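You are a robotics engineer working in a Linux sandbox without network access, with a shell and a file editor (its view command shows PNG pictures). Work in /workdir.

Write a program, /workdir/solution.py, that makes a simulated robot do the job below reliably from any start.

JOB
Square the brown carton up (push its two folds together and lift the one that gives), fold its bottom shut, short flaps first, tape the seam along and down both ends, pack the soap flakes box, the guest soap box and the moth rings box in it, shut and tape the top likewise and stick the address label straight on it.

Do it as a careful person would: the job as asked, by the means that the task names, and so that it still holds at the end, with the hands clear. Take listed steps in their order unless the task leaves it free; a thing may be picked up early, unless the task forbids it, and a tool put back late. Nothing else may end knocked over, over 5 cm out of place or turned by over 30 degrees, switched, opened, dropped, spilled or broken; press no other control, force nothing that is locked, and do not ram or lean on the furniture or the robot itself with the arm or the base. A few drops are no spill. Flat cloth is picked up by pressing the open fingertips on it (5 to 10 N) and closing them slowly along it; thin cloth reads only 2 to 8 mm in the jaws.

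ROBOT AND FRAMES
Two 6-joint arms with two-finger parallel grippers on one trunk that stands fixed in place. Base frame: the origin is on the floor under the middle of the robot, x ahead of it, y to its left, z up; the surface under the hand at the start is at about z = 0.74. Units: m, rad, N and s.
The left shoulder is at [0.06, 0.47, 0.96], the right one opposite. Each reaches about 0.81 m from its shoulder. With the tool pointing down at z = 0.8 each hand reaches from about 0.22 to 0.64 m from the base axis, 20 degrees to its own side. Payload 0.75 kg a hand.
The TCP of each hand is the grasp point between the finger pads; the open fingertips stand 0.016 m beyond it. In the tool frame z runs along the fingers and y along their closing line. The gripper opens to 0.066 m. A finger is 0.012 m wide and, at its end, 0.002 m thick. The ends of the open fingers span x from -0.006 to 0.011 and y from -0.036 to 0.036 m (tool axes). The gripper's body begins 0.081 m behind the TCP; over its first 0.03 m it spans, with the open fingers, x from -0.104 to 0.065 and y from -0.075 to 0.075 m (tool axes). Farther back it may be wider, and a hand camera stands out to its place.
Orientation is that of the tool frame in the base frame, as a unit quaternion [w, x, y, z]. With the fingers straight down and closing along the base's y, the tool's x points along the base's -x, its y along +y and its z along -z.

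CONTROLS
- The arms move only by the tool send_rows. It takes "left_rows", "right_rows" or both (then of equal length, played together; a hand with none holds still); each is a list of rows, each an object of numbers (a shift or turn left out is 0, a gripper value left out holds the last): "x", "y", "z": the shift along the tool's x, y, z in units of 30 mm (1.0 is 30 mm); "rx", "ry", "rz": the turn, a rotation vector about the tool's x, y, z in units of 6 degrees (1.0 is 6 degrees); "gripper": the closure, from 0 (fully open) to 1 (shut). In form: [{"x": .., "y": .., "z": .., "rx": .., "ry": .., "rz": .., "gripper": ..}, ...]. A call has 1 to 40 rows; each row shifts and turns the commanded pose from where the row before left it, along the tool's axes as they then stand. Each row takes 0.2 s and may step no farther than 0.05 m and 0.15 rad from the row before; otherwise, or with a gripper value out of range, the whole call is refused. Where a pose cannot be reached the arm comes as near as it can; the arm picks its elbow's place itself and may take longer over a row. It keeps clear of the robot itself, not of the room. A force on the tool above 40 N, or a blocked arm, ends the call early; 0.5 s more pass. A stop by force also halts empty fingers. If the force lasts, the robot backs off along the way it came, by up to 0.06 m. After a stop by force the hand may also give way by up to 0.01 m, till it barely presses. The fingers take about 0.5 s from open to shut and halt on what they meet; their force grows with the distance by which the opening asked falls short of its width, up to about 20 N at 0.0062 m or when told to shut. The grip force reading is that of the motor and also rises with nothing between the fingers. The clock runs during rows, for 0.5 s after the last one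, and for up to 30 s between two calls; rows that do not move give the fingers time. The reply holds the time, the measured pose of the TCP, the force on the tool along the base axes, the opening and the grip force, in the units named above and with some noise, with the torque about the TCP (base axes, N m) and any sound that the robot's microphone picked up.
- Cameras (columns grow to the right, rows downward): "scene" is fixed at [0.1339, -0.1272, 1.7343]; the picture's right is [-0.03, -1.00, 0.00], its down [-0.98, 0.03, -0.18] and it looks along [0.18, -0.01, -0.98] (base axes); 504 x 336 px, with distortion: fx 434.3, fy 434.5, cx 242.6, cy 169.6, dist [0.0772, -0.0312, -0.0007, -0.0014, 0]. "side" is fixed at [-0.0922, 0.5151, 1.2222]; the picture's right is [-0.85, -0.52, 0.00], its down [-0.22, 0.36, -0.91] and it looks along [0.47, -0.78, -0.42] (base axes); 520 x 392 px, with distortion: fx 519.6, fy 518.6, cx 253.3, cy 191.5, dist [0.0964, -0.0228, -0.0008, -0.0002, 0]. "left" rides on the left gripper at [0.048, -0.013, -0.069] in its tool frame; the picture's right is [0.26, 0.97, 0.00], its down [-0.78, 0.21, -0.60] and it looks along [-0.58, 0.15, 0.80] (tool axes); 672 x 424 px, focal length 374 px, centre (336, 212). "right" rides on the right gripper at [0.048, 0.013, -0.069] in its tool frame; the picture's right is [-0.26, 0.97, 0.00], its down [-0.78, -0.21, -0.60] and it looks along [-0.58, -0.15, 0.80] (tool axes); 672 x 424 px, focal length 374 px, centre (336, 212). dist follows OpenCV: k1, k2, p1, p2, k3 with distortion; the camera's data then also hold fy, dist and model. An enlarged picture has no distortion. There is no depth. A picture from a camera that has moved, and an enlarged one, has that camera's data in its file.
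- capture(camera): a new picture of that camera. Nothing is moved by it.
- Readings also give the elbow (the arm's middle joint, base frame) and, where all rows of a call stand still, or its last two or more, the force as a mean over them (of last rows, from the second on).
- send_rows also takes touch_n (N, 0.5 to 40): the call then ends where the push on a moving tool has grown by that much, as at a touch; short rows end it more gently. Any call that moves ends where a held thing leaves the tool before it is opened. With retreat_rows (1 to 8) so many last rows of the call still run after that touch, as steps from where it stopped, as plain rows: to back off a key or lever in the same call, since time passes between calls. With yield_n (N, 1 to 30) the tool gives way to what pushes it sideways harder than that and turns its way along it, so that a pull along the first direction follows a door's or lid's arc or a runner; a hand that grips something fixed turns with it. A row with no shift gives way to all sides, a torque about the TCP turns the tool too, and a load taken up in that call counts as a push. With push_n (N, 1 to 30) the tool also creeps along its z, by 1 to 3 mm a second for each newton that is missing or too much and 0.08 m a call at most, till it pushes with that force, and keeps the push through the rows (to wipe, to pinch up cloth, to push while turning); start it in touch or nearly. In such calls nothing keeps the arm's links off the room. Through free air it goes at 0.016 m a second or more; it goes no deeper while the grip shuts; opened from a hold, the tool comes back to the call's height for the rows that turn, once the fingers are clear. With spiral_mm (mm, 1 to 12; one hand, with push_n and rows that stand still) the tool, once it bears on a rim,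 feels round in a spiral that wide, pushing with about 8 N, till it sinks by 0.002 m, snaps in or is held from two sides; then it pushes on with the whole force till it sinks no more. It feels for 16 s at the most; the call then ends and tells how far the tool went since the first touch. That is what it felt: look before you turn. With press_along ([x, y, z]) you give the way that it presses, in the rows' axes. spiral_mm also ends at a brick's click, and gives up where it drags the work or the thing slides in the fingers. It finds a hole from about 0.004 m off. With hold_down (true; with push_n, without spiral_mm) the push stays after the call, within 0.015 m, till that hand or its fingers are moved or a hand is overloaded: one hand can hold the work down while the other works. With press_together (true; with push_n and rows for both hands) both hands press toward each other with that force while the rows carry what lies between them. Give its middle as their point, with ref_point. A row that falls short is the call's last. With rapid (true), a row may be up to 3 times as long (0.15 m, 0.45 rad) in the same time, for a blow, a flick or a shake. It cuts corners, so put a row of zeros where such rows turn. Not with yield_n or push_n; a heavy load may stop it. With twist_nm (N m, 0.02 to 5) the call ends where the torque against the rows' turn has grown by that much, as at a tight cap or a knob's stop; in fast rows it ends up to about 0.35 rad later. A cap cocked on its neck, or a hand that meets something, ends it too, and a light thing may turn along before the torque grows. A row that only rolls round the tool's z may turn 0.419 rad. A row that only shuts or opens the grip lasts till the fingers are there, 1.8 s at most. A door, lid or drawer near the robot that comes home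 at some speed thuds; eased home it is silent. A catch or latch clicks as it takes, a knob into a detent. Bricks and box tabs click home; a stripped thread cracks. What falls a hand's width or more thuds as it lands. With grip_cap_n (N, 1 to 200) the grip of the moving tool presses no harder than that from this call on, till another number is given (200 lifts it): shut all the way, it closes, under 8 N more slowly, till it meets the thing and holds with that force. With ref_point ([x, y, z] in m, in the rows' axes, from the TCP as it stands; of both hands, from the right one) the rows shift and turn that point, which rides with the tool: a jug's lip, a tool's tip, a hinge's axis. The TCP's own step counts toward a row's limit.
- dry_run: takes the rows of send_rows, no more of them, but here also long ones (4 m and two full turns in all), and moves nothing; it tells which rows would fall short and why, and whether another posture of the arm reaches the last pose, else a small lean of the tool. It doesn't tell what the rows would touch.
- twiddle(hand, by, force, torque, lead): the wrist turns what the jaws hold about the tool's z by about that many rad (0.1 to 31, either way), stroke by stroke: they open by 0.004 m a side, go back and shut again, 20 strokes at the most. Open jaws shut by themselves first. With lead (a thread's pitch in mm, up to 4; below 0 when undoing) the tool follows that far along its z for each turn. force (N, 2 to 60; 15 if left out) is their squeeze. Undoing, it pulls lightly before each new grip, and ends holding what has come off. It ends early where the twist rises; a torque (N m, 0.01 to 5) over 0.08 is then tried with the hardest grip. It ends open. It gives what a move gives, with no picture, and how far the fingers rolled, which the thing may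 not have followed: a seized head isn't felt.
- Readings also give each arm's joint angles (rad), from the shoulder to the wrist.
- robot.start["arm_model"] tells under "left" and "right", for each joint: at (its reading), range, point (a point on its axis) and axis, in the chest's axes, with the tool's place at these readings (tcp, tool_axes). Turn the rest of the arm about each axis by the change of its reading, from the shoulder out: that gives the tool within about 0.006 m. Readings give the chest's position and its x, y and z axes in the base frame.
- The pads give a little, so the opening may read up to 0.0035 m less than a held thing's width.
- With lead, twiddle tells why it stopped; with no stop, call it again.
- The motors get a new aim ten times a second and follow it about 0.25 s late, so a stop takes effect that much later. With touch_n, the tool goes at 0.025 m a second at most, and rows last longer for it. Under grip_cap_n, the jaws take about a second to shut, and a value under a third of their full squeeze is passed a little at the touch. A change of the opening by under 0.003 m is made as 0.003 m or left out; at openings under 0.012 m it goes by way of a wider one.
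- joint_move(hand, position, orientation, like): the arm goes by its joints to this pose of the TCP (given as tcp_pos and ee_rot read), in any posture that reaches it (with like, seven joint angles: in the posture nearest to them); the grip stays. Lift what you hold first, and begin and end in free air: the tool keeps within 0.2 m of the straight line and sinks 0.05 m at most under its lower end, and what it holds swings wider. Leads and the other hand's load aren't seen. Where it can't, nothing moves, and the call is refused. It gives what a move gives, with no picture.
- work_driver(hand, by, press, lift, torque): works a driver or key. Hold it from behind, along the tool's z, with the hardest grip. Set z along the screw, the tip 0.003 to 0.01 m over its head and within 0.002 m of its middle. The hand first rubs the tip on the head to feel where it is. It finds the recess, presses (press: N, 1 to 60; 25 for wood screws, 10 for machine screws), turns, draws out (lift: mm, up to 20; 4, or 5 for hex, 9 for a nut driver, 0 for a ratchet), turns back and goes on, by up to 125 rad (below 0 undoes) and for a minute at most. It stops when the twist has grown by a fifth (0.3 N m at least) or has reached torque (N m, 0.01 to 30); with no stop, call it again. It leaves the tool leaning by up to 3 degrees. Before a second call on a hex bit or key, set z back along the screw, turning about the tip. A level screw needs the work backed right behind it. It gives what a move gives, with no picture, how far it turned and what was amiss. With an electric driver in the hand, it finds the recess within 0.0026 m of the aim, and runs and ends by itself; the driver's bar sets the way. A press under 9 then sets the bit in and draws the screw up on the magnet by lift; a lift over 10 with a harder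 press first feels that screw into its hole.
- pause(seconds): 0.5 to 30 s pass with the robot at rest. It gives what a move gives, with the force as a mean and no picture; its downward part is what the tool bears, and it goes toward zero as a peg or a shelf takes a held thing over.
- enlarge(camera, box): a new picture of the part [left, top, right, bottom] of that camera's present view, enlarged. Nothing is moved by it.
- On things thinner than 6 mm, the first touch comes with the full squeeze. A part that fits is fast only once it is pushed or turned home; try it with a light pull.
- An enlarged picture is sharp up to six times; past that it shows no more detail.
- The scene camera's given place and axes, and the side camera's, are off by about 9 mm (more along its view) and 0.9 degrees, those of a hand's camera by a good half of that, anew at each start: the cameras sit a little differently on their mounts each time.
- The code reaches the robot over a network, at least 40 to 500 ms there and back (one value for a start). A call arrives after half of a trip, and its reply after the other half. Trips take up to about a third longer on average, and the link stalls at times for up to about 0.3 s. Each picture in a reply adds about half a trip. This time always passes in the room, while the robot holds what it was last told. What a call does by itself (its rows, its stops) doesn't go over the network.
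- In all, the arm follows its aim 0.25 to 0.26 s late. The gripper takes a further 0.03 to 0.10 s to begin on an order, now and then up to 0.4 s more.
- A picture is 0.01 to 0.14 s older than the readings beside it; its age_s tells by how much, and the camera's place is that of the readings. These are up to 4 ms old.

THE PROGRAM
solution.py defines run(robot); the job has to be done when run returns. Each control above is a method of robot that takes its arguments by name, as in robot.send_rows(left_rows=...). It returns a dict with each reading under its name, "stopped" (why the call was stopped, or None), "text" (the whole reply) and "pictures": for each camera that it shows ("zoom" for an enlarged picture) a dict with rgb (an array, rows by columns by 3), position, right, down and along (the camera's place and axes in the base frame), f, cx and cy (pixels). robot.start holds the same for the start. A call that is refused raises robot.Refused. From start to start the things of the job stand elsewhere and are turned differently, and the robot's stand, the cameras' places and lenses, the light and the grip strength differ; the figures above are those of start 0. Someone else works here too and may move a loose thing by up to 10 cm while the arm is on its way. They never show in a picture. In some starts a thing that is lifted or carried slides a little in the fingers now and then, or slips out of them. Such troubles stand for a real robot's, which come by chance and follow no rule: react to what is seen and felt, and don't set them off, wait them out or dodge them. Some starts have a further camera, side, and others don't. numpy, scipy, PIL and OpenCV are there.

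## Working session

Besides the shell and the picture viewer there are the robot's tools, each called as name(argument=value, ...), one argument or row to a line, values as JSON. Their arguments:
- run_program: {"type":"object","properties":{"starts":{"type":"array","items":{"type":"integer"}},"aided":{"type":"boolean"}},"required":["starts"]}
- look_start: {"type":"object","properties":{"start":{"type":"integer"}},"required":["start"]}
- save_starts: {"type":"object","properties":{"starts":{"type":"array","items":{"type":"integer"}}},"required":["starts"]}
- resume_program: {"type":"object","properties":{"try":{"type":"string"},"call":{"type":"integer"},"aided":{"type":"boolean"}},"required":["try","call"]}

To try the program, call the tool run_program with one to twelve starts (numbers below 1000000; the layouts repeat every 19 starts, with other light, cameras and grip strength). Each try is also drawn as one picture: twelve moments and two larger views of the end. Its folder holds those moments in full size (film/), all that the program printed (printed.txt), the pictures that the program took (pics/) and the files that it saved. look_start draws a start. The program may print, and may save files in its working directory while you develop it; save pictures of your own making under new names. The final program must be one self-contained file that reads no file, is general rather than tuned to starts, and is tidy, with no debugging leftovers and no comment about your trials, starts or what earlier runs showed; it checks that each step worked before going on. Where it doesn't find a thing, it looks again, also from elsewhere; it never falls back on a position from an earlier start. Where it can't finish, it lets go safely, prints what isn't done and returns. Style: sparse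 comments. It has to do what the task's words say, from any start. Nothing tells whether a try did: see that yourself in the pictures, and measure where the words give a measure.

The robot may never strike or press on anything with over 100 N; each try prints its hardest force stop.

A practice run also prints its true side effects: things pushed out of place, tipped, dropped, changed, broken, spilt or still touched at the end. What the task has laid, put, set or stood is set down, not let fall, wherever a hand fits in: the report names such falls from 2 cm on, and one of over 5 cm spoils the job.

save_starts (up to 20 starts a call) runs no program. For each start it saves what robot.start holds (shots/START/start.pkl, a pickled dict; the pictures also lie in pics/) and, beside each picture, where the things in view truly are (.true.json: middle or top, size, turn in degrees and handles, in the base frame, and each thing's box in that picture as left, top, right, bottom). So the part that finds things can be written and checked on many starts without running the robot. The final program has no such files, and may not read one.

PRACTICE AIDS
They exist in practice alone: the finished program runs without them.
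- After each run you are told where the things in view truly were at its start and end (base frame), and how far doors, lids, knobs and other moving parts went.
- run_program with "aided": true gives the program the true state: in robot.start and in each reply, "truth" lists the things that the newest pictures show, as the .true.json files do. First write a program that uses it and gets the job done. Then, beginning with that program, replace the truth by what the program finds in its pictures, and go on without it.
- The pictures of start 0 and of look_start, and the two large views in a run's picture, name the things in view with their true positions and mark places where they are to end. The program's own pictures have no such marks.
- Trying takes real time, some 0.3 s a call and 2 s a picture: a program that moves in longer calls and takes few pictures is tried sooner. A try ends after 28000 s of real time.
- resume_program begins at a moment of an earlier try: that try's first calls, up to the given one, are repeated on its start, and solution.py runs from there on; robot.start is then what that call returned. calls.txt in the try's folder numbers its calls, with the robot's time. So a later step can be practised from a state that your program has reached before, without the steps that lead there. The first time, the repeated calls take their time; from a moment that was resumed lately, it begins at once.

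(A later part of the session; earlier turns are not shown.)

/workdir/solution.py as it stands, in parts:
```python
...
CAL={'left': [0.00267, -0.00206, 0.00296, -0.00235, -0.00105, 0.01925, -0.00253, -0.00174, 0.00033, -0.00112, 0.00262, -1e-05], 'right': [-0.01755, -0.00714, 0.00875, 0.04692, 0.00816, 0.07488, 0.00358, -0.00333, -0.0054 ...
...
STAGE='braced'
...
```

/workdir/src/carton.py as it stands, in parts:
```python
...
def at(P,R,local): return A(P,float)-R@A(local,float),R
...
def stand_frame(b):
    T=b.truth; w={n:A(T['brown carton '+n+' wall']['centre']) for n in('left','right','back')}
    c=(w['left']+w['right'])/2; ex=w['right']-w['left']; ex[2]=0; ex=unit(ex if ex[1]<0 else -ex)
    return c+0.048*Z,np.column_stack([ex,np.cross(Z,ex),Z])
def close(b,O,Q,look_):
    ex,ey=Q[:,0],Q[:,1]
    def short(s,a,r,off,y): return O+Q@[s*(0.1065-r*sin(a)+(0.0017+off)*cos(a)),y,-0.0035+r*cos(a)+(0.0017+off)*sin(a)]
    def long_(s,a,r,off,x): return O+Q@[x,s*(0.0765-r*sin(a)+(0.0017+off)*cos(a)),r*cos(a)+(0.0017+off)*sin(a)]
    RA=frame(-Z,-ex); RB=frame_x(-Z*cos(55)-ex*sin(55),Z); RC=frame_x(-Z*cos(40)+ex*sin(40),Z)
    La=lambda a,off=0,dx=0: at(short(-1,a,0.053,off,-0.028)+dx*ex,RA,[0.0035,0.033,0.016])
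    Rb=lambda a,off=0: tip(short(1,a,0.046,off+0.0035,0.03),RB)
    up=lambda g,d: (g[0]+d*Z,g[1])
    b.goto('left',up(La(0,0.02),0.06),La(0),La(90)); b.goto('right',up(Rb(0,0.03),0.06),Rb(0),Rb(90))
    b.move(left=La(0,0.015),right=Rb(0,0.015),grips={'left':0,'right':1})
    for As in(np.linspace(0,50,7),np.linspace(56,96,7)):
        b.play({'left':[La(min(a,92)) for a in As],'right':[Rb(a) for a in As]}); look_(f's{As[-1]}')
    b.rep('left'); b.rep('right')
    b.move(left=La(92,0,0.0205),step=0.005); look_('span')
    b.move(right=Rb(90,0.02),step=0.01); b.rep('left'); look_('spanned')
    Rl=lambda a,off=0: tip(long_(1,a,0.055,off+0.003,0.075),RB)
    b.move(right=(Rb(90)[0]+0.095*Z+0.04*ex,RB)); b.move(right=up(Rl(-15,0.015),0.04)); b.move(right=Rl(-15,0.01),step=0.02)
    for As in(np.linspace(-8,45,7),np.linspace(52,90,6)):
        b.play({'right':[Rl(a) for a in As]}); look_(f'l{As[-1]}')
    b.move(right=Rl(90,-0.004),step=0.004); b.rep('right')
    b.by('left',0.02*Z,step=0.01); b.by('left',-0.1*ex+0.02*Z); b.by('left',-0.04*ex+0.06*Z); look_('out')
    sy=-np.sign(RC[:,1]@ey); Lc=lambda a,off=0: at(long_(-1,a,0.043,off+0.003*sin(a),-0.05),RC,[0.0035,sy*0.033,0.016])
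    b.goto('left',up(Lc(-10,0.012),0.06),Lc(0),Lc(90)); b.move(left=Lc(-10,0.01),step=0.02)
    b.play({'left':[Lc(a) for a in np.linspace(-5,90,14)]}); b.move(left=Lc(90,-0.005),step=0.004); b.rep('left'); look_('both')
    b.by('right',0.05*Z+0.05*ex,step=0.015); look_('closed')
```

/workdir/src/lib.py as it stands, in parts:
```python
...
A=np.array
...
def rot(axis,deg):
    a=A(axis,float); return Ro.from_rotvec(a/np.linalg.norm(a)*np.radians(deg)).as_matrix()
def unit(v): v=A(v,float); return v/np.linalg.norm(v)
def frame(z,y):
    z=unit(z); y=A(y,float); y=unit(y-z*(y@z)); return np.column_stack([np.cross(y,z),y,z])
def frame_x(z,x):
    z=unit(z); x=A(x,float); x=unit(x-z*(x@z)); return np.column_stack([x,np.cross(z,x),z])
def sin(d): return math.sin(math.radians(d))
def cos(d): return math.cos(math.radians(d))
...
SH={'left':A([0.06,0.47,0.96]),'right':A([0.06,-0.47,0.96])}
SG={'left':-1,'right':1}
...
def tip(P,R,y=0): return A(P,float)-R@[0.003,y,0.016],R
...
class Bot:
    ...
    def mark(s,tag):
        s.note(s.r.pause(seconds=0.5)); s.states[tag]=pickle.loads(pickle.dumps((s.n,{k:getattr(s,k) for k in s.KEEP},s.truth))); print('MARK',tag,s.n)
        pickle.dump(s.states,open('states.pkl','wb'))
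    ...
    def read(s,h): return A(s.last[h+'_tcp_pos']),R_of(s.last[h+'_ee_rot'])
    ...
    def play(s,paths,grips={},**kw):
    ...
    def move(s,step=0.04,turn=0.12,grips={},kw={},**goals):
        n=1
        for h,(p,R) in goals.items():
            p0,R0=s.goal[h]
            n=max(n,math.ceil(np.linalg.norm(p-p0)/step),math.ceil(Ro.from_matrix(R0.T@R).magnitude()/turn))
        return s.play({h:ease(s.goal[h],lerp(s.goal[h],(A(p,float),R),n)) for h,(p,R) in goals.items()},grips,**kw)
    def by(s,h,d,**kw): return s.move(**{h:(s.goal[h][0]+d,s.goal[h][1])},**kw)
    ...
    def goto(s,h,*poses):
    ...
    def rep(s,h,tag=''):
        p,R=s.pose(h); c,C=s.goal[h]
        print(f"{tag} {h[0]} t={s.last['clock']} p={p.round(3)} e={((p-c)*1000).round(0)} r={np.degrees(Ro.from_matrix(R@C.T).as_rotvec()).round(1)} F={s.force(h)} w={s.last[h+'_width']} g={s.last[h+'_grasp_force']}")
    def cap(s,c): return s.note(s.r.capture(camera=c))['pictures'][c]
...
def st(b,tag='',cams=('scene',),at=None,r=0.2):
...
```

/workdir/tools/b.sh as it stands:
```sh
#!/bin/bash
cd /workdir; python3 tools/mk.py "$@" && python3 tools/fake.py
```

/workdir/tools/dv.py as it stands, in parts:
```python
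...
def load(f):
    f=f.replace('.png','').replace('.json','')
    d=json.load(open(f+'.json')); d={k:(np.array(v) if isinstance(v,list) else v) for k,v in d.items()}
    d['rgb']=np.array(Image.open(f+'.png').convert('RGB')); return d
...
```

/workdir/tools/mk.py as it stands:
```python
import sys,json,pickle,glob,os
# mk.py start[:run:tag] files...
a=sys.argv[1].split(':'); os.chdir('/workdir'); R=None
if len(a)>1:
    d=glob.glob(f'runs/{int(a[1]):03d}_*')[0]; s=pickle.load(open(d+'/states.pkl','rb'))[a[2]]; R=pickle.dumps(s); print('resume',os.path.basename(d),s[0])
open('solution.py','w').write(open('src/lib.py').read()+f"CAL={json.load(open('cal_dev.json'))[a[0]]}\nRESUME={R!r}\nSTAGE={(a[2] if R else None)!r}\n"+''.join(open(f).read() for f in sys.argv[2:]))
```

View /workdir/view/a.png

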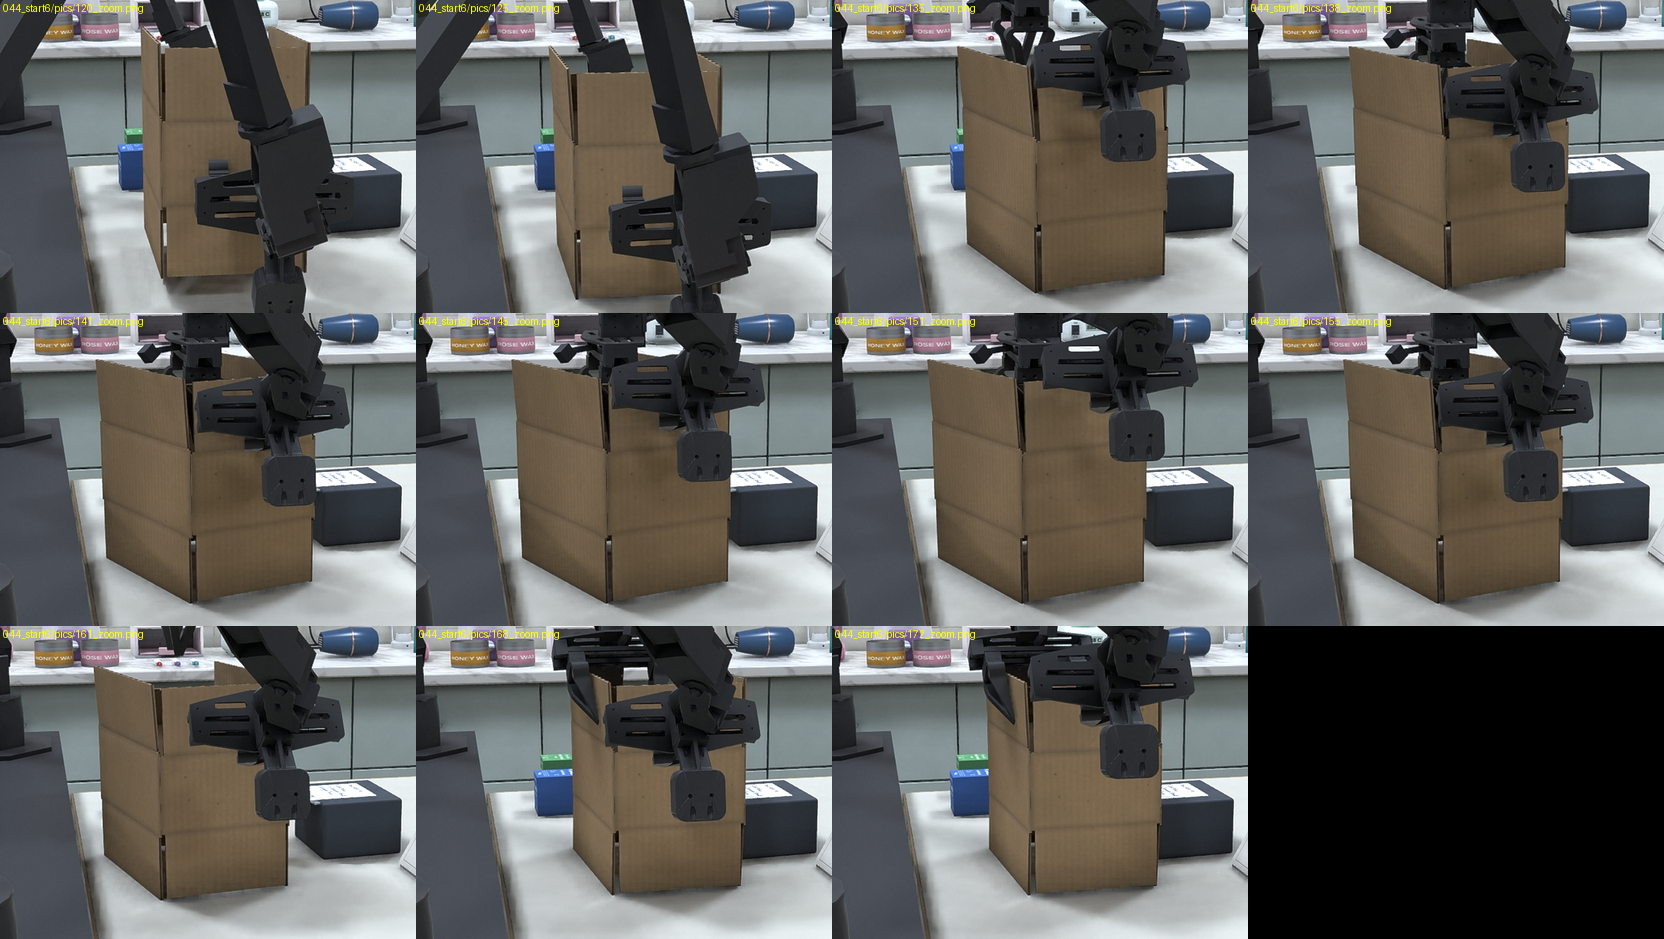

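```bash
cd /workdir && python3 - <<'E'
import pickle
s=pickle.load(open('runs/044_start6/states.pkl','rb'))['over']
for k,v in s[2].items():
    if 'carton' in k or 'tape' in k or 'label' in k: print(k,{a:b for a,b in v.items() if a not in('name','box')})
E
sed -n '/^def run/,$p' runs/042_start6/solution.py
```

```text
brown carton {'centre': [0.262, 0.012, 0.864], 'size': [0.21, 0.096, 0.004], 'yaw': -90.0, 'tilt': 90, 'foot_top_z': [0.816, 0.912]}
brown carton inside {'top': [0.338, 0.012, 0.906], 'size': [0.198, 0.138], 'yaw': -90.0}
address label {'centre': [0.513, 0.165, 0.815], 'size': [0.076, 0.114, 0.0], 'yaw': -86.0, 'tilt': 0, 'foot_top_z': [0.814, 0.816]}
brown carton left wall {'centre': [0.338, 0.111, 0.864], 'moves': 'turns', 'axis': [0.0, 0.0, 1.0], 'pivot': [0.413, 0.102, 0.864], 'now': 84.2, 'shut_open': [90.0, 0.0]}
brown carton left bottom flap {'centre': [0.336, 0.084, 0.934], 'handles': [[0.357, 0.06, 0.955]], 'moves': 'turns', 'axis': [0.99, -0.1, 0.0], 'pivot': [0.338, 0.111, 0.908], 'now': 46.6, 'shut_open': [90.0, 0.0]}
brown carton front bottom flap {'centre': [0.26, 0.012, 0.95], 'handles': [[0.259, 0.046, 0.98]], 'moves': 'turns', 'axis': [0.0, 1.0, 0.0], 'pivot': [0.262, 0.012, 0.912], 'now': -2.6, 'shut_open': [90.0, 0.0]}
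brown carton back wall {'centre': [0.414, -0.003, 0.864], 'moves': 'turns', 'axis': [0.0, 0.0, 1.0], 'pivot': [0.412, -0.108, 0.864], 'now': 95.8, 'shut_open': [90.0, 0.0]}
brown carton left top flap {'centre': [0.338, 0.111, 0.782], 'handles': [[0.338, 0.111, 0.752]], 'moves': 'turns', 'axis': [-0.99, 0.1, 0.0], 'pivot': [0.338, 0.111, 0.82], 'now': 0.8, 'shut_open': [90.0, 0.0]}
brown carton back bottom flap {'centre': [0.414, -0.003, 0.95], 'handles': [[0.414, -0.037, 0.98]], 'moves': 'turns', 'axis': [0.0, -1.0, 0.0], 'pivot': [0.414, -0.003, 0.912], 'now': 0.0, 'shut_open': [90.0, 0.0]}
brown carton front top flap {'centre': [0.262, 0.012, 0.778], 'handles': [[0.262, 0.012, 0.748]], 'moves': 'turns', 'axis': [0.0, -1.0, 0.0], 'pivot': [0.262, 0.012, 0.816], 'now': 0.3, 'shut_open': [90.0, 0.0]}
brown carton right wall {'centre': [0.338, -0.102, 0.864], 'moves': 'turns', 'axis': [0.0, 0.0, 1.0], 'pivot': [0.263, -0.093, 0.864], 'now': 84.2, 'shut_open': [90.0, 0.0]}
brown carton back top flap {'centre': [0.414, -0.003, 0.778], 'handles': [[0.414, -0.003, 0.748]], 'moves': 'turns', 'axis': [0.0, 1.0, 0.0], 'pivot': [0.414, -0.003, 0.816], 'now': 0.0, 'shut_open': [90.0, 0.0]}
brown carton right bottom flap {'centre': [0.338, -0.102, 0.946], 'handles': [[0.314, -0.1, 0.976]], 'moves': 'turns', 'axis': [-0.99, 0.1, 0.0], 'pivot': [0.338, -0.102, 0.908], 'now': -0.0, 'shut_open': [90.0, 0.0]}
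label feeder {'centre': [0.538, 0.167, 0.777], 'size': [0.12, 0.118, 0.075], 'yaw': -86.0, 'tilt': 0, 'foot_top_z': [0.74, 0.815]}
brown carton right top flap {'centre': [0.338, -0.102, 0.782], 'handles': [[0.338, -0.102, 0.752]], 'moves': 'turns', 'axis': [0.99, -0.1, 0.0], 'pivot': [0.338, -0.102, 0.82], 'now': -0.0, 'shut_open': [90.0, 0.0]}
red tape gun {'centre': [0.376, -0.464, 0.769], 'size': [0.307, 0.125, 0.058], 'yaw': 2.0, 'tilt': 0, 'foot_top_z': [0.74, 0.798], 'handles': [[0.284, -0.485, 0.769]]}
def run(robot):
    b=Bot(robot,CAL)
    b.cap('scene'); O,Q=cframe(b); ex,ey=Q[:,0],Q[:,1]
    look_=lambda t,c=('side',): st(b,t,c,O+Q@[0.0,-0.03,0.07],0.2)
    if STAGE=='slid':
        L,R=square(b,O,Q)
        As=np.linspace(32,90,15)[1:]
        b.play({'left':[L(a) for a in As],'right':[R(a,-0.005,-np.interp(a,[50,90],[0,0.008])) for a in As]}); b.rep('left'); b.rep('right'); look_('90')
        b.move(left=L(90,0.03,0.02),step=0.008); b.rep('right'); look_('alone'); b.mark('held')
    pass
    def F(a,off=0,r=0.06):
        psi=np.interp(a,[0,100],[0,30]); z=Q@[cos(psi),sin(psi),-0.2]
        return tip(O+Q@[-0.1035+r*sin(a)-(0.003+off)*cos(a),-0.05-r*cos(a)-(0.003+off)*sin(a),0.1],frame_x(z,-Z))
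    b.move(left=L(60,0.08,0.1),grips={'left':1}); b.goto('left',F(0,0.08),F(0),F(50),F(100)); b.move(left=F(0),step=0.01); look_('at')
    a0=0
    for a1 in(45,85,100):
        b.play({'left':[F(a) for a in np.linspace(a0,a1,2+(a1-a0)//8)[1:]]}); a0=a1; b.rep('left'); look_(f'f{a1}')
    b.mark('folded')
    b.play({'left':[F(a) for a in np.linspace(100,0,12)[1:]]}); look_('back')
    b.by('right',0.03*Z,step=0.005); look_('free')
```

```bash
cd /workdir
cat > src/e5.py <<'E'
def run(robot):
    b=Bot(robot,CAL); Q=rot(Z,-90)
    look_=lambda t,c=('side',): st(b,t,c,A([0.33,0,0.9]),0.15)
    b.cap('scene'); O,Q=stand_frame(b) if 'fake' not in str(type(robot)).lower() else (A([0.335,0,0.912]),Q); print(O,Q[:,0])
    ex,ey=Q[:,0],Q[:,1]
    def short(s,a,r,off,y): return O+Q@[s*(0.1065-r*sin(a)+(0.0017+off)*cos(a)),y,-0.0035+r*cos(a)+(0.0017+off)*sin(a)]
    def long_(s,a,r,off,x): return O+Q@[x,s*(0.0765-r*sin(a)+(0.0017+off)*cos(a)),r*cos(a)+(0.0017+off)*sin(a)]
    up=lambda g,d: (g[0]+d*Z,g[1])
    def S(h,a,off=0):
        s=SG[h]; l=np.interp(a,[0,100],[45,28]); return tip(short(s,a,0.05,off+0.003,0),frame_x(-Z*cos(l)-s*ex*sin(l),Z))
    if STAGE=='over':
        for h in SH: b.goto(h,up(S(h,0,0.03),0.06),S(h,0),S(h,90))
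        b.move(**{h:S(h,0,0.012) for h in SH},grips={h:1 for h in SH})
        b.move(**{h:S(h,0) for h in SH},step=0.006)
        for As in(np.linspace(0,50,7),np.linspace(56,105,7)):
            b.play({h:[S(h,a) for a in As] for h in SH}); look_(f's{As[-1]}'); b.rep('left'); b.rep('right')
        b.play({h:[S(h,a) for a in np.linspace(100,30,6)] for h in SH}); b.move(**{h:up(S(h,30),0.06) for h in SH}); look_('rel')
        b.mark('shorts'); b.cap('scene')
    def Lg(h,a,off=0):
        s=SG[h]; z=unit(-Z*0.72-s*ex*0.6-s*ey*0.35); return tip(long_(s,a,0.055,off+0.003,0),frame_x(z,Z))
    for h in SH: b.goto(h,up(Lg(h,0,0.02),0.05),Lg(h,0),Lg(h,90))
    b.move(**{h:Lg(h,0,0.012) for h in SH},step=0.02)
    b.move(**{h:Lg(h,0) for h in SH},step=0.006)
    for As in(np.linspace(0,12,4),np.linspace(16,30,4),np.linspace(36,60,5),np.linspace(66,90,5)):
        r=b.play({h:[Lg(h,a) for a in As] for h in SH}); look_(f'l{As[-1]}'); b.rep('left'); b.rep('right')
        if r['stopped']: break
    b.mark('longs')
E
tools/b.sh 6:44:over src/carton.py src/e5.py
```

```text
resume 044_start6 100
fake ok
```

resume_program(
  try="044_start6",
  call=100,
  aided=true,
)

```text
start 6: the program crashed; ended at 179 s after 19 calls; force stops 0; side effects: none; picture: runs/045_start6/film.png
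truly, at the start (base frame, m): brown carton middle [0.375, -0.055, 0.742], turned -94.0 degrees; soap flakes box middle [0.381, 0.119, 0.77], turned -148.0 degrees; brown carton inside top [0.333, -0.052, 0.818], turned -94.0 degrees; guest soap box middle [0.365, 0.24, 0.76], turned 172.0 degrees; moth rings box middle [0.243, 0.165, 0.771], turned -102.0 degrees; address label middle [0.513, 0.165, 0.815], turned -86.0 degrees; brown carton left wall middle [0.377, -0.025, 0.748], turned to 2.0 degrees (shut 90.0, open 0.0); brown carton left bottom flap middle [0.295, -0.02, 0.748], turned to 0.0 degrees (shut 90.0, open 0.0); brown carton front bottom flap middle [0.289, -0.05, 0.742], turned to 0.0 degrees (shut 90.0, open 0.0); brown carton back wall middle [0.366, -0.205, 0.751], turned to 178.0 degrees (shut 90.0, open 0.0); brown carton left top flap middle [0.46, -0.031, 0.748], turned to 0.0 degrees (shut 90.0, open 0.0); brown carton back bottom flap middle [0.279, -0.199, 0.751], turned to 0.0 degrees (shut 90.0, open 0.0); brown carton front top flap middle [0.462, -0.061, 0.742], turned to 0.0 degrees (shut 90.0, open 0.0); brown carton right wall middle [0.364, -0.235, 0.744], turned to 2.0 degrees (shut 90.0, open 0.0); brown carton back top flap middle [0.452, -0.211, 0.751], turned to 0.0 degrees (shut 90.0, open 0.0); brown carton right bottom flap middle [0.281, -0.229, 0.744], turned to -0.0 degrees (shut 90.0, open 0.0)
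truly, at the end (base frame, m): brown carton middle [0.269, 0.028, 0.864], turned -86.0 degrees; soap flakes box middle [0.301, 0.411, 0.77], turned -89.0 degrees; brown carton inside top [0.346, 0.033, 0.906], turned -86.0 degrees; guest soap box middle [0.404, 0.472, 0.76], turned 90.0 degrees; moth rings box middle [0.302, 0.521, 0.771], turned -90.0 degrees; address label middle [0.513, 0.165, 0.815], turned -86.0 degrees; brown carton front bottom flap middle [0.268, 0.028, 0.95], turned to -1.6 degrees (shut 90.0, open 0.0); brown carton right bottom flap middle [0.353, -0.054, 0.937], turned to 41.5 degrees (shut 90.0, open 0.0); brown carton right wall middle [0.353, -0.079, 0.864], turned to 85.8 degrees (shut 90.0, open 0.0); brown carton back bottom flap middle [0.423, 0.027, 0.95], turned to -0.4 degrees (shut 90.0, open 0.0); brown carton left bottom flap middle [0.339, 0.104, 0.931], turned to 53.5 degrees (shut 90.0, open 0.0); brown carton back wall middle [0.423, 0.027, 0.864], turned to 94.2 degrees (shut 90.0, open 0.0); brown carton left wall middle [0.34, 0.134, 0.864], turned to 85.8 degrees (shut 90.0, open 0.0); brown carton right top flap middle [0.353, -0.079, 0.782], turned to -0.0 degrees (shut 90.0, open 0.0); brown carton front top flap middle [0.27, 0.028, 0.778], turned to 1.0 degrees (shut 90.0, open 0.0); brown carton back top flap middle [0.423, 0.027, 0.778], turned to -0.5 degrees (shut 90.0, open 0.0)
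truly, parts that move: brown carton left wall turns from 90 (shut) to 0 (open) degrees: 2 at the start, 2 to 89.8 on the way, 85.8 at the end; brown carton left bottom flap turns from 90 (shut) to 0 (open) degrees: 0 at the start, 0 to 85.5 on the way, 53.5 at the end; brown carton front bottom flap turns from 90 (shut) to 0 (open) degrees: 0 at the start, -6 to 0 on the way, -1.6 at the end; brown carton back wall turns from 90 (shut) to 0 (open) degrees: 178 at the start, 90.2 to 178 on the way, 94.2 at the end; brown carton left top flap turns from 90 (shut) to 0 (open) degrees: 0 at the start, 0 to 0.8 on the way, 0.8 at the end; brown carton back bottom flap turns from 90 (shut) to 0 (open) degrees: 0 at the start, -0.4 to 0.2 on the way, -0.4 at the end; brown carton front top flap turns from 90 (shut) to 0 (open) degrees: 0 at the start, 0 to 1 on the way, 1 at the end; brown carton right wall turns from 90 (shut) to 0 (open) degrees: 2 at the start, 2 to 89.8 on the way, 85.8 at the end
[0.338  0.0045 0.912 ] [ 0. -1.  0.]
s50.0 | C [0.27, 0.033, 0.864] -87.0 90 | in [0.347, 0.037, 0.906] -87.0 | BB=0.0 FB=-6.0 FT=0.3 LB=59.1 LT=0.8 RB=17.0 RT=-0.0 RW=83.8
 l t=165.1 p=[0.342 0.091 0.956] e=[4. 3. 1.] r=[ 0.3 -0.6  0.4] F=[-5.4 10.1  1.5] w=0.0 g=0.1
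 r t=165.1 p=[ 0.342 -0.082  0.954] e=[ 4. -4. -1.] r=[-0.4 -0.5 -0.2] F=[ -4.8 -11.5   0.9] w=0.0 g=24.7
s105.0 | C [0.271, 0.026, 0.864] -87.0 90 | in [0.348, 0.03, 0.906] -87.0 | BB=0.2 BT=0.3 FB=-1.6 LB=85.5 LT=0.8 RB=78.5 RT=-0.0 RW=87.4
 l t=168.5 p=[0.347 0.074 0.93 ] e=[ 9.  2. 17.] r=[-1.4 -1.9  0.6] F=[-1.5  8.7 14.9] w=0.0 g=0.1
 r t=168.5 p=[ 0.341 -0.061  0.93 ] e=[ 3.  2. 17.] r=[ 1.7 -1.5 -0.4] F=[ 0.1 -5.7 17.6] w=0.0 g=24.8
rel | C [0.269, 0.028, 0.864] -86.0 90 | in [0.346, 0.033, 0.906] -86.0 | BB=-0.4 FB=-1.6 FT=1.0 LB=53.5 LT=0.8 RB=41.5 RT=-0.0 RW=85.8
MARK shorts 117
Traceback (most recent call last):
  File "solution.py", line 308, in run
    for h in SH: b.goto(h,up(Lg(h,0,0.02),0.05),Lg(h,0),Lg(h,90))
                 ~~~~~~^^^^^^^^^^^^^^^^^^^^^^^^^^^^^^^^^^^^^^^^^^
  File "solution.py", line 171, in goto
    if m<0.02: raise RuntimeError(f'no posture {h} {m} {poses[0][0]} {q}')
               ^^^^^^^^^^^^^^^^^^^^^^^^^^^^^^^^^^^^^^^^^^^^^^^^^^^^^^^^^^^
RuntimeError: no posture right -8 [ 0.4459 -0.007   1.0264] None
```

```bash
cd /workdir && sed -i 's/z=unit(-Z\*0.72-s\*ex\*0.6-s\*ey\*0.35)/z=unit(-Z*0.6-s*ex*0.75-s*ey*0.3)/; s/else (A(\[0.335,0,0.912\]),Q)/else (A([0.346,0.028,0.912]),rot(Z,-86))/' src/e5.py && tools/b.sh 6:45:shorts src/carton.py src/e5.py
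```

```text
resume 045_start6 117
FAKE FAIL [(308, 'for h in SH: b.goto(h,up(Lg(h,0,0.02),0.05),Lg(h,0),Lg(h,90))'), (171, "if m<0.02: raise RuntimeError(f'no posture {h} {m} {poses[0][0]} {q}')")] RuntimeError('no posture left -0.05315077952112182 [0.2387 0.0341 1.0241] [ 1.2134 -0.0788  2.0625  2.8224 -0.2396  0.3662]')
```

resume_program(
  try="045_start6",
  call=117,
  aided=true,
)

```text
start 6: the program crashed; ended at 174 s after 1 calls; force stops 0; side effects: none; picture: runs/046_start6/film.png
truly, at the start (base frame, m): brown carton middle [0.375, -0.055, 0.742], turned -94.0 degrees; soap flakes box middle [0.381, 0.119, 0.77], turned -148.0 degrees; brown carton inside top [0.333, -0.052, 0.818], turned -94.0 degrees; guest soap box middle [0.365, 0.24, 0.76], turned 172.0 degrees; moth rings box middle [0.243, 0.165, 0.771], turned -102.0 degrees; address label middle [0.513, 0.165, 0.815], turned -86.0 degrees; brown carton left wall middle [0.377, -0.025, 0.748], turned to 2.0 degrees (shut 90.0, open 0.0); brown carton left bottom flap middle [0.295, -0.02, 0.748], turned to 0.0 degrees (shut 90.0, open 0.0); brown carton front bottom flap middle [0.289, -0.05, 0.742], turned to 0.0 degrees (shut 90.0, open 0.0); brown carton back wall middle [0.366, -0.205, 0.751], turned to 178.0 degrees (shut 90.0, open 0.0); brown carton left top flap middle [0.46, -0.031, 0.748], turned to 0.0 degrees (shut 90.0, open 0.0); brown carton back bottom flap middle [0.279, -0.199, 0.751], turned to 0.0 degrees (shut 90.0, open 0.0); brown carton front top flap middle [0.462, -0.061, 0.742], turned to 0.0 degrees (shut 90.0, open 0.0); brown carton right wall middle [0.364, -0.235, 0.744], turned to 2.0 degrees (shut 90.0, open 0.0); brown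 carton back top flap middle [0.452, -0.211, 0.751], turned to 0.0 degrees (shut 90.0, open 0.0); brown carton right bottom flap middle [0.281, -0.229, 0.744], turned to -0.0 degrees (shut 90.0, open 0.0)
truly, at the end (base frame, m): brown carton middle [0.269, 0.028, 0.864], turned -86.0 degrees; soap flakes box middle [0.301, 0.411, 0.77], turned -89.0 degrees; brown carton inside top [0.346, 0.033, 0.906], turned -86.0 degrees; moth rings box middle [0.302, 0.521, 0.771], turned -90.0 degrees; address label middle [0.513, 0.165, 0.815], turned -86.0 degrees; brown carton left bottom flap middle [0.339, 0.104, 0.931], turned to 53.5 degrees (shut 90.0, open 0.0); brown carton right bottom flap middle [0.353, -0.054, 0.937], turned to 41.5 degrees (shut 90.0, open 0.0); brown carton front bottom flap middle [0.268, 0.028, 0.95], turned to -1.6 degrees (shut 90.0, open 0.0); brown carton back bottom flap middle [0.423, 0.027, 0.95], turned to -0.4 degrees (shut 90.0, open 0.0); brown carton right wall middle [0.353, -0.079, 0.864], turned to 85.8 degrees (shut 90.0, open 0.0); brown carton left wall middle [0.34, 0.134, 0.864], turned to 85.8 degrees (shut 90.0, open 0.0); brown carton back wall middle [0.423, 0.027, 0.864], turned to 94.2 degrees (shut 90.0, open 0.0); brown carton right top flap middle [0.353, -0.079, 0.782], turned to -0.0 degrees (shut 90.0, open 0.0); brown carton left top flap middle [0.34, 0.134, 0.782], turned to 0.8 degrees (shut 90.0, open 0.0); brown carton front top flap middle [0.27, 0.028, 0.778], turned to 1.0 degrees (shut 90.0, open 0.0); brown carton back top flap middle [0.423, 0.027, 0.778], turned to -0.5 degrees (shut 90.0, open 0.0)
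truly, parts that move: brown carton left wall turns from 90 (shut) to 0 (open) degrees: 2 at the start, 2 to 87.4 on the way, 85.8 at the end; brown carton left bottom flap turns from 90 (shut) to 0 (open) degrees: 0 at the start, 0 to 85.5 on the way, 53.5 at the end; brown carton front bottom flap turns from 90 (shut) to 0 (open) degrees: 0 at the start, -6 to 0 on the way, -1.6 at the end; brown carton back wall turns from 90 (shut) to 0 (open) degrees: 178 at the start, 92.6 to 178 on the way, 94.2 at the end; brown carton left top flap turns from 90 (shut) to 0 (open) degrees: 0 at the start, 0 to 0.8 on the way, 0.8 at the end; brown carton back bottom flap turns from 90 (shut) to 0 (open) degrees: 0 at the start, -0.4 to 0.2 on the way, -0.4 at the end; brown carton front top flap turns from 90 (shut) to 0 (open) degrees: 0 at the start, 0 to 1 on the way, 1 at the end; brown carton right wall turns from 90 (shut) to 0 (open) degrees: 2 at the start, 2 to 87.4 on the way, 85.8 at the end
[0.3465 0.0275 0.912 ] [ 0.0609 -0.9981  0.    ]
Traceback (most recent call last):
  File "solution.py", line 308, in run
    for h in SH: b.goto(h,up(Lg(h,0,0.02),0.05),Lg(h,0),Lg(h,90))
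                 ~~~~~~^^^^^^^^^^^^^^^^^^^^^^^^^^^^^^^^^^^^^^^^^^
  File "solution.py", line 171, in goto
    if m<0.02: raise RuntimeError(f'no posture {h} {m} {poses[0][0]} {q}')
               ^^^^^^^^^^^^^^^^^^^^^^^^^^^^^^^^^^^^^^^^^^^^^^^^^^^^^^^^^^^
RuntimeError: no posture left -0.04248593645001711 [0.2392 0.0346 1.0241] [ 1.2066 -0.0798  2.0638  2.8725 -0.2354  0.3082]
```

```bash
cd /workdir && sed -i 's/z=unit(-Z\*0.6-s\*ex\*0.75-s\*ey\*0.3)/z=unit(-Z*0.6-s*ex*0.75-s*ey*0.3 if s>0 else -Z*0.85+ex*0.4+ey*0.3)/' src/e5.py && tools/b.sh 6:45:shorts src/carton.py src/e5.py
```

```text
resume 045_start6 117
FAKE FAIL [(308, 'for h in SH: b.goto(h,up(Lg(h,0,0.02),0.05),Lg(h,0),Lg(h,90))'), (171, "if m<0.02: raise RuntimeError(f'no posture {h} {m} {poses[0][0]} {q}')")] RuntimeError('no posture right -8 [0.4533 0.0219 1.0241] None')
```

```bash
cd /workdir && sed -i 's/-Z\*0.6-s\*ex\*0.75-s\*ey\*0.3 if/-Z*0.55-s*ex*0.8-s*ey*0.22 if/; s/off+0.003,0),frame_x(z,Z))/off+0.003,0.015),frame_x(z,Z))/' src/e5.py && tools/b.sh 6:45:shorts src/carton.py src/e5.py
```

```text
resume 045_start6 117
fake ok
hands 24 @312: r=b.play({h:[Lg(h,a) for a in As] for h in SH}); look_(f'l{As[-1]}'); b.rep('left'); b.rep('right')
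```

resume_program(
  try="045_start6",
  call=117,
  aided=true,
)

```text
start 6: the program ran to its end; ended at 196 s after 19 calls; force stops 1, the hardest at 40 N; side effects: parcel front bottom is still touched; parcel back bottom is still touched; picture: runs/047_start6/film.png
truly, at the start (base frame, m): brown carton middle [0.375, -0.055, 0.742], turned -94.0 degrees; soap flakes box middle [0.381, 0.119, 0.77], turned -148.0 degrees; brown carton inside top [0.333, -0.052, 0.818], turned -94.0 degrees; guest soap box middle [0.365, 0.24, 0.76], turned 172.0 degrees; moth rings box middle [0.243, 0.165, 0.771], turned -102.0 degrees; address label middle [0.513, 0.165, 0.815], turned -86.0 degrees; brown carton left wall middle [0.377, -0.025, 0.748], turned to 2.0 degrees (shut 90.0, open 0.0); brown carton left bottom flap middle [0.295, -0.02, 0.748], turned to 0.0 degrees (shut 90.0, open 0.0); brown carton front bottom flap middle [0.289, -0.05, 0.742], turned to 0.0 degrees (shut 90.0, open 0.0); brown carton back wall middle [0.366, -0.205, 0.751], turned to 178.0 degrees (shut 90.0, open 0.0); brown carton left top flap middle [0.46, -0.031, 0.748], turned to 0.0 degrees (shut 90.0, open 0.0); brown carton back bottom flap middle [0.279, -0.199, 0.751], turned to 0.0 degrees (shut 90.0, open 0.0); brown carton front top flap middle [0.462, -0.061, 0.742], turned to 0.0 degrees (shut 90.0, open 0.0); brown carton right wall middle [0.364, -0.235, 0.744], turned to 2.0 degrees (shut 90.0, open 0.0); brown carton back top flap middle [0.452, -0.211, 0.751], turned to 0.0 degrees (shut 90.0, open 0.0); brown carton right bottom flap middle [0.281, -0.229, 0.744], turned to -0.0 degrees (shut 90.0, open 0.0)
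truly, at the end (base frame, m): brown carton middle [0.288, 0.013, 0.865], turned -99.0 degrees; soap flakes box middle [0.301, 0.411, 0.77], turned -89.0 degrees; brown carton inside top [0.364, 0.001, 0.907], turned -99.0 degrees; guest soap box middle [0.404, 0.472, 0.76], turned 90.0 degrees; moth rings box middle [0.302, 0.521, 0.771], turned -90.0 degrees; address label middle [0.513, 0.165, 0.815], turned -86.0 degrees; brown carton front bottom flap middle [0.29, 0.013, 0.951], turned to 2.9 degrees (shut 90.0, open 0.0); brown carton back bottom flap middle [0.438, -0.013, 0.951], turned to 2.7 degrees (shut 90.0, open 0.0); brown carton back wall middle [0.44, -0.014, 0.865], turned to 91.0 degrees (shut 90.0, open 0.0); brown carton right bottom flap middle [0.351, -0.08, 0.938], turned to 41.5 degrees (shut 90.0, open 0.0); brown carton left bottom flap middle [0.376, 0.077, 0.934], turned to 48.7 degrees (shut 90.0, open 0.0); brown carton right wall middle [0.347, -0.106, 0.865], turned to 89.0 degrees (shut 90.0, open 0.0); brown carton left wall middle [0.381, 0.105, 0.864], turned to 89.0 degrees (shut 90.0, open 0.0); brown carton back top flap middle [0.439, -0.014, 0.778], turned to 1.3 degrees (shut 90.0, open 0.0); brown carton front top flap middle [0.288, 0.013, 0.778], turned to -1.2 degrees (shut 90.0, open 0.0); brown carton right top flap middle [0.347, -0.106, 0.783], turned to -0.0 degrees (shut 90.0, open 0.0)
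truly, parts that move: brown carton left wall turns from 90 (shut) to 0 (open) degrees: 2 at the start, 2 to 90.1 on the way, 89 at the end; brown carton left bottom flap turns from 90 (shut) to 0 (open) degrees: 0 at the start, 0 to 53.5 on the way, 48.7 at the end; brown carton front bottom flap turns from 90 (shut) to 0 (open) degrees: 0 at the start, -1.6 to 3.8 on the way, 2.9 at the end; brown carton back wall turns from 90 (shut) to 0 (open) degrees: 178 at the start, 89.9 to 178 on the way, 91 at the end; brown carton left top flap turns from 90 (shut) to 0 (open) degrees: 0 at the start, 0 to 0.8 on the way, 0.8 at the end; brown carton back bottom flap turns from 90 (shut) to 0 (open) degrees: 0 at the start, -0.4 to 3.7 on the way, 2.7 at the end; brown carton front top flap turns from 90 (shut) to 0 (open) degrees: 0 at the start, -1.9 to 1.5 on the way, -1.2 at the end; brown carton right wall turns from 90 (shut) to 0 (open) degrees: 2 at the start, 2 to 90.1 on the way, 89 at the end
[0.3465 0.0275 0.912 ] [ 0.0609 -0.9981  0.    ]
l12.0 | C [0.272, 0.025, 0.864] -91.0 90 | in [0.348, 0.024, 0.906] -91.0 | BB=3.2 BT=-0.1 FB=3.8 FT=1.0 LB=53.1 LT=0.8 RB=41.6 RT=-0.0 RW=89.5
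 l t=186.6 p=[0.261 0.013 0.979] e=[-10.  -3.  -0.] r=[-0.2  0.8 -0.8] F=[-10.9   9.3  -0.3] w=0.0 g=0.1
 r t=186.6 p=[ 0.432 -0.003  0.969] e=[10. -6. -4.] r=[-0.2 -0.2 -1.4] F=[16.2  5.  -0.4] w=0.0 g=25.0
l30.0 | C [0.276, 0.021, 0.864] -94.0 90 | in [0.352, 0.015, 0.907] -94.0 | BB=3.7 BT=-0.0 FB=3.4 FT=1.5 LB=48.8 LT=0.8 RB=41.6 RT=-0.0 RW=90.1
 l t=189.3 p=[0.264 0.009 0.979] e=[-24.  -9.   5.] r=[-0.7  1.2 -2.3] F=[-22.2  12.4   7.2] w=0.0 g=0.1
 r t=189.3 p=[ 0.433 -0.015  0.969] e=[ 28. -17.   0.] r=[ 0.1 -0.8 -4.2] F=[27.5  3.5  0.4] w=0.0 g=25.0
l60.0 | C [0.287, 0.016, 0.866] -99.0 90 | in [0.363, 0.004, 0.908] -99.0 | BB=3.7 BT=1.9 FB=3.4 FT=-1.9 LB=48.8 LT=0.8 RB=41.6 RT=-0.0 RW=90.1
 l t=192.3 p=[0.274 0.002 0.979] e=[-35. -17.  23.] r=[-2.8  0.4 -3.8] F=[-28.6  12.7  20.1] w=0.0 g=0.0
 r t=192.3 p=[ 0.441 -0.034  0.97 ] e=[ 58. -34.  20.] r=[ 1.8 -1.5 -8.9] F=[35.3 -2.5  9. ] w=0.0 g=24.5
STOP stopped in row 3 (right hand): the force on the tool passed its limit at 40 N (the reading
l90.0 | C [0.288, 0.013, 0.864] -99.0 90 | in [0.364, 0.001, 0.907] -99.0 | BB=2.7 BT=1.3 FB=2.9 FT=-1.2 LB=48.7 LT=0.8 RB=41.5 RT=-0.0 RW=89.0
 l t=194.8 p=[0.274 0.002 0.977] e=[-0.  0. -0.] r=[ 0.1 -0.1 -0.1] F=[-0.9  2.  -2.2] w=0.0 g=0.0
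 r t=194.8 p=[ 0.445 -0.038  0.97 ] e=[ 0.  0. -0.] r=[-0.1  0.   0.1] F=[-3.6 -3.5 -1.1] w=0.0 g=0.1
MARK longs 136
```

```bash
cd /workdir
python3 - <<'E'
s=open('src/carton.py').read()
s=s[:s.index('def close(')]+'''def close(b,O,Q,look_,a0=46):
    ex,ey=Q[:,0],Q[:,1]; ip=np.interp
    def short(s,a,r,off,y): return O+Q@[s*(0.1065-r*sin(a)+(0.0017+off)*cos(a)),y,-0.0035+r*cos(a)+(0.0017+off)*sin(a)]
    def long_(s,a,r,off,x): return O+Q@[x,s*(0.0765-r*sin(a)+(0.0017+off)*cos(a)),r*cos(a)+(0.0017+off)*sin(a)]
    RB=frame_x(-Z*cos(55)-ex*sin(55),Z); up=lambda g,d: (g[0]+d*Z,g[1])
    def La(a,off=0,dx=0,lean=12): return at(short(-1,a,0.055,off,-0.025)+dx*ex,frame(-Z*cos(lean)+ex*sin(lean),-ex),[0.0035,0.033,0.016])
    def Rb(a,off=0): return tip(short(1,a,0.046,off+0.0035,ip(a,[60,88],[-0.02,0.01])),RB)
    b.goto('left',up(La(a0,0.02),0.05),La(a0),La(90)); b.goto('right',up(Rb(0,0.03),0.06),Rb(0),Rb(90))
    b.move(left=La(a0,0.01),right=Rb(0,0.012),grips={'left':0,'right':1},step=0.025)
    b.move(left=La(max(a0,80)),right=Rb(0,0.003),step=0.006); look_('pin'); b.rep('left')
    T=np.linspace(0,1,14)[1:]
    b.play({'left':[La(ip(t,[0,1],[80,92])) for t in T],'right':[Rb(96*t) for t in T]}); look_('shorts'); b.rep('left'); b.rep('right')
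    b.move(left=La(92,0,0.0185),step=0.005); b.move(left=La(96,0,0.022,0),step=0.005,turn=0.05); look_('span'); b.rep('left')
    b.move(right=Rb(60,0.02),step=0.01); b.rep('left'); look_('spanned'); b.mark('spanned')
    Rl=lambda a,off=0: tip(long_(1,a,0.055,off+0.003,0.07),RB)
    b.move(right=(Rb(90)[0]+0.095*Z+0.04*ex,RB)); b.move(right=up(Rl(-15,0.015),0.04)); b.move(right=Rl(-15,0.01),step=0.02)
    for As in(np.linspace(-8,45,7),np.linspace(52,94,6)):
        b.play({'right':[Rl(a) for a in As]}); look_(f'l{As[-1]}'); b.rep('right')
    RC=frame_x(-Z*cos(35)+ex*sin(35),Z)
    b.by('left',0.02*Z,step=0.01); b.move(left=La(90,0.1,-0.02,25)); look_('out')
    Lc=lambda a,off=0: tip(long_(-1,a,0.055,off+0.003,-0.03),RC)
    b.goto('left',up(Lc(-15,0.015),0.05),Lc(0),Lc(90)); b.move(left=Lc(-15,0.01),step=0.02,grips={'left':1})
    b.play({'left':[Lc(a) for a in np.linspace(-8,94,14)]}); b.rep('left'); look_('both')
    b.move(left=up(Lc(70),0.06),right=up(Rl(70),0.06),step=0.012); look_('closed')
'''
open('src/carton.py','w').write(s)
E
cat > src/e5.py <<'E'
def run(robot):
    b=Bot(robot,CAL); Q=rot(Z,-90)
    look_=lambda t,c=('side',): st(b,t,c,A([0.33,0,0.9]),0.15)
    b.cap('scene'); O,Q=stand_frame(b) if 'fake' not in str(type(robot)).lower() else (A([0.338,0.0045,0.912]),Q); print(O,Q[:,0])
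    close(b,O,Q,look_); b.mark('closed')
E
tools/b.sh 6:44:over src/carton.py src/e5.py
```

```text
resume 044_start6 100
fake ok
hands 20 @275: b.move(left=La(92,0,0.0185),step=0.005); b.move(left=La(96,0,0.022,0),step=0.005,turn=0.05); look_('
hands 10 @276: b.move(right=Rb(60,0.02),step=0.01); b.rep('left'); look_('spanned'); b.mark('spanned')
hands 9 @278: b.move(right=(Rb(90)[0]+0.095*Z+0.04*ex,RB)); b.move(right=up(Rl(-15,0.015),0.04)); b.move(right=Rl(
hands 12 @280: b.play({'right':[Rl(a) for a in As]}); look_(f'l{As[-1]}'); b.rep('right')
```

```bash
cd /workdir && python3 - <<'E'
s=open('src/carton.py').read()
s=s.replace("b.move(right=Rb(60,0.02),step=0.01)","b.move(right=(Rb(90)[0]+0.035*ex+0.015*Z,RB),step=0.01)")
s=s.replace("0.095*Z+0.04*ex","0.095*Z+0.07*ex").replace("off+0.003,0.07),RB)","off+0.003,ip(a,[0,60],[0.095,0.08])),RB)").replace("cos(55)-ex*sin(55)","cos(60)-ex*sin(60)")
open('src/carton.py','w').write(s)
E
tools/b.sh 6:44:over src/carton.py src/e5.py
```

```text
resume 044_start6 100
fake ok
hands 24 @275: b.move(left=La(92,0,0.0185),step=0.005); b.move(left=La(96,0,0.022,0),step=0.005,turn=0.05); look_('
hands 22 @276: b.move(right=(Rb(90)[0]+0.035*ex+0.015*Z,RB),step=0.01); b.rep('left'); look_('spanned'); b.mark('sp
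hands 24 @280: b.play({'right':[Rl(a) for a in As]}); look_(f'l{As[-1]}'); b.rep('right')
```

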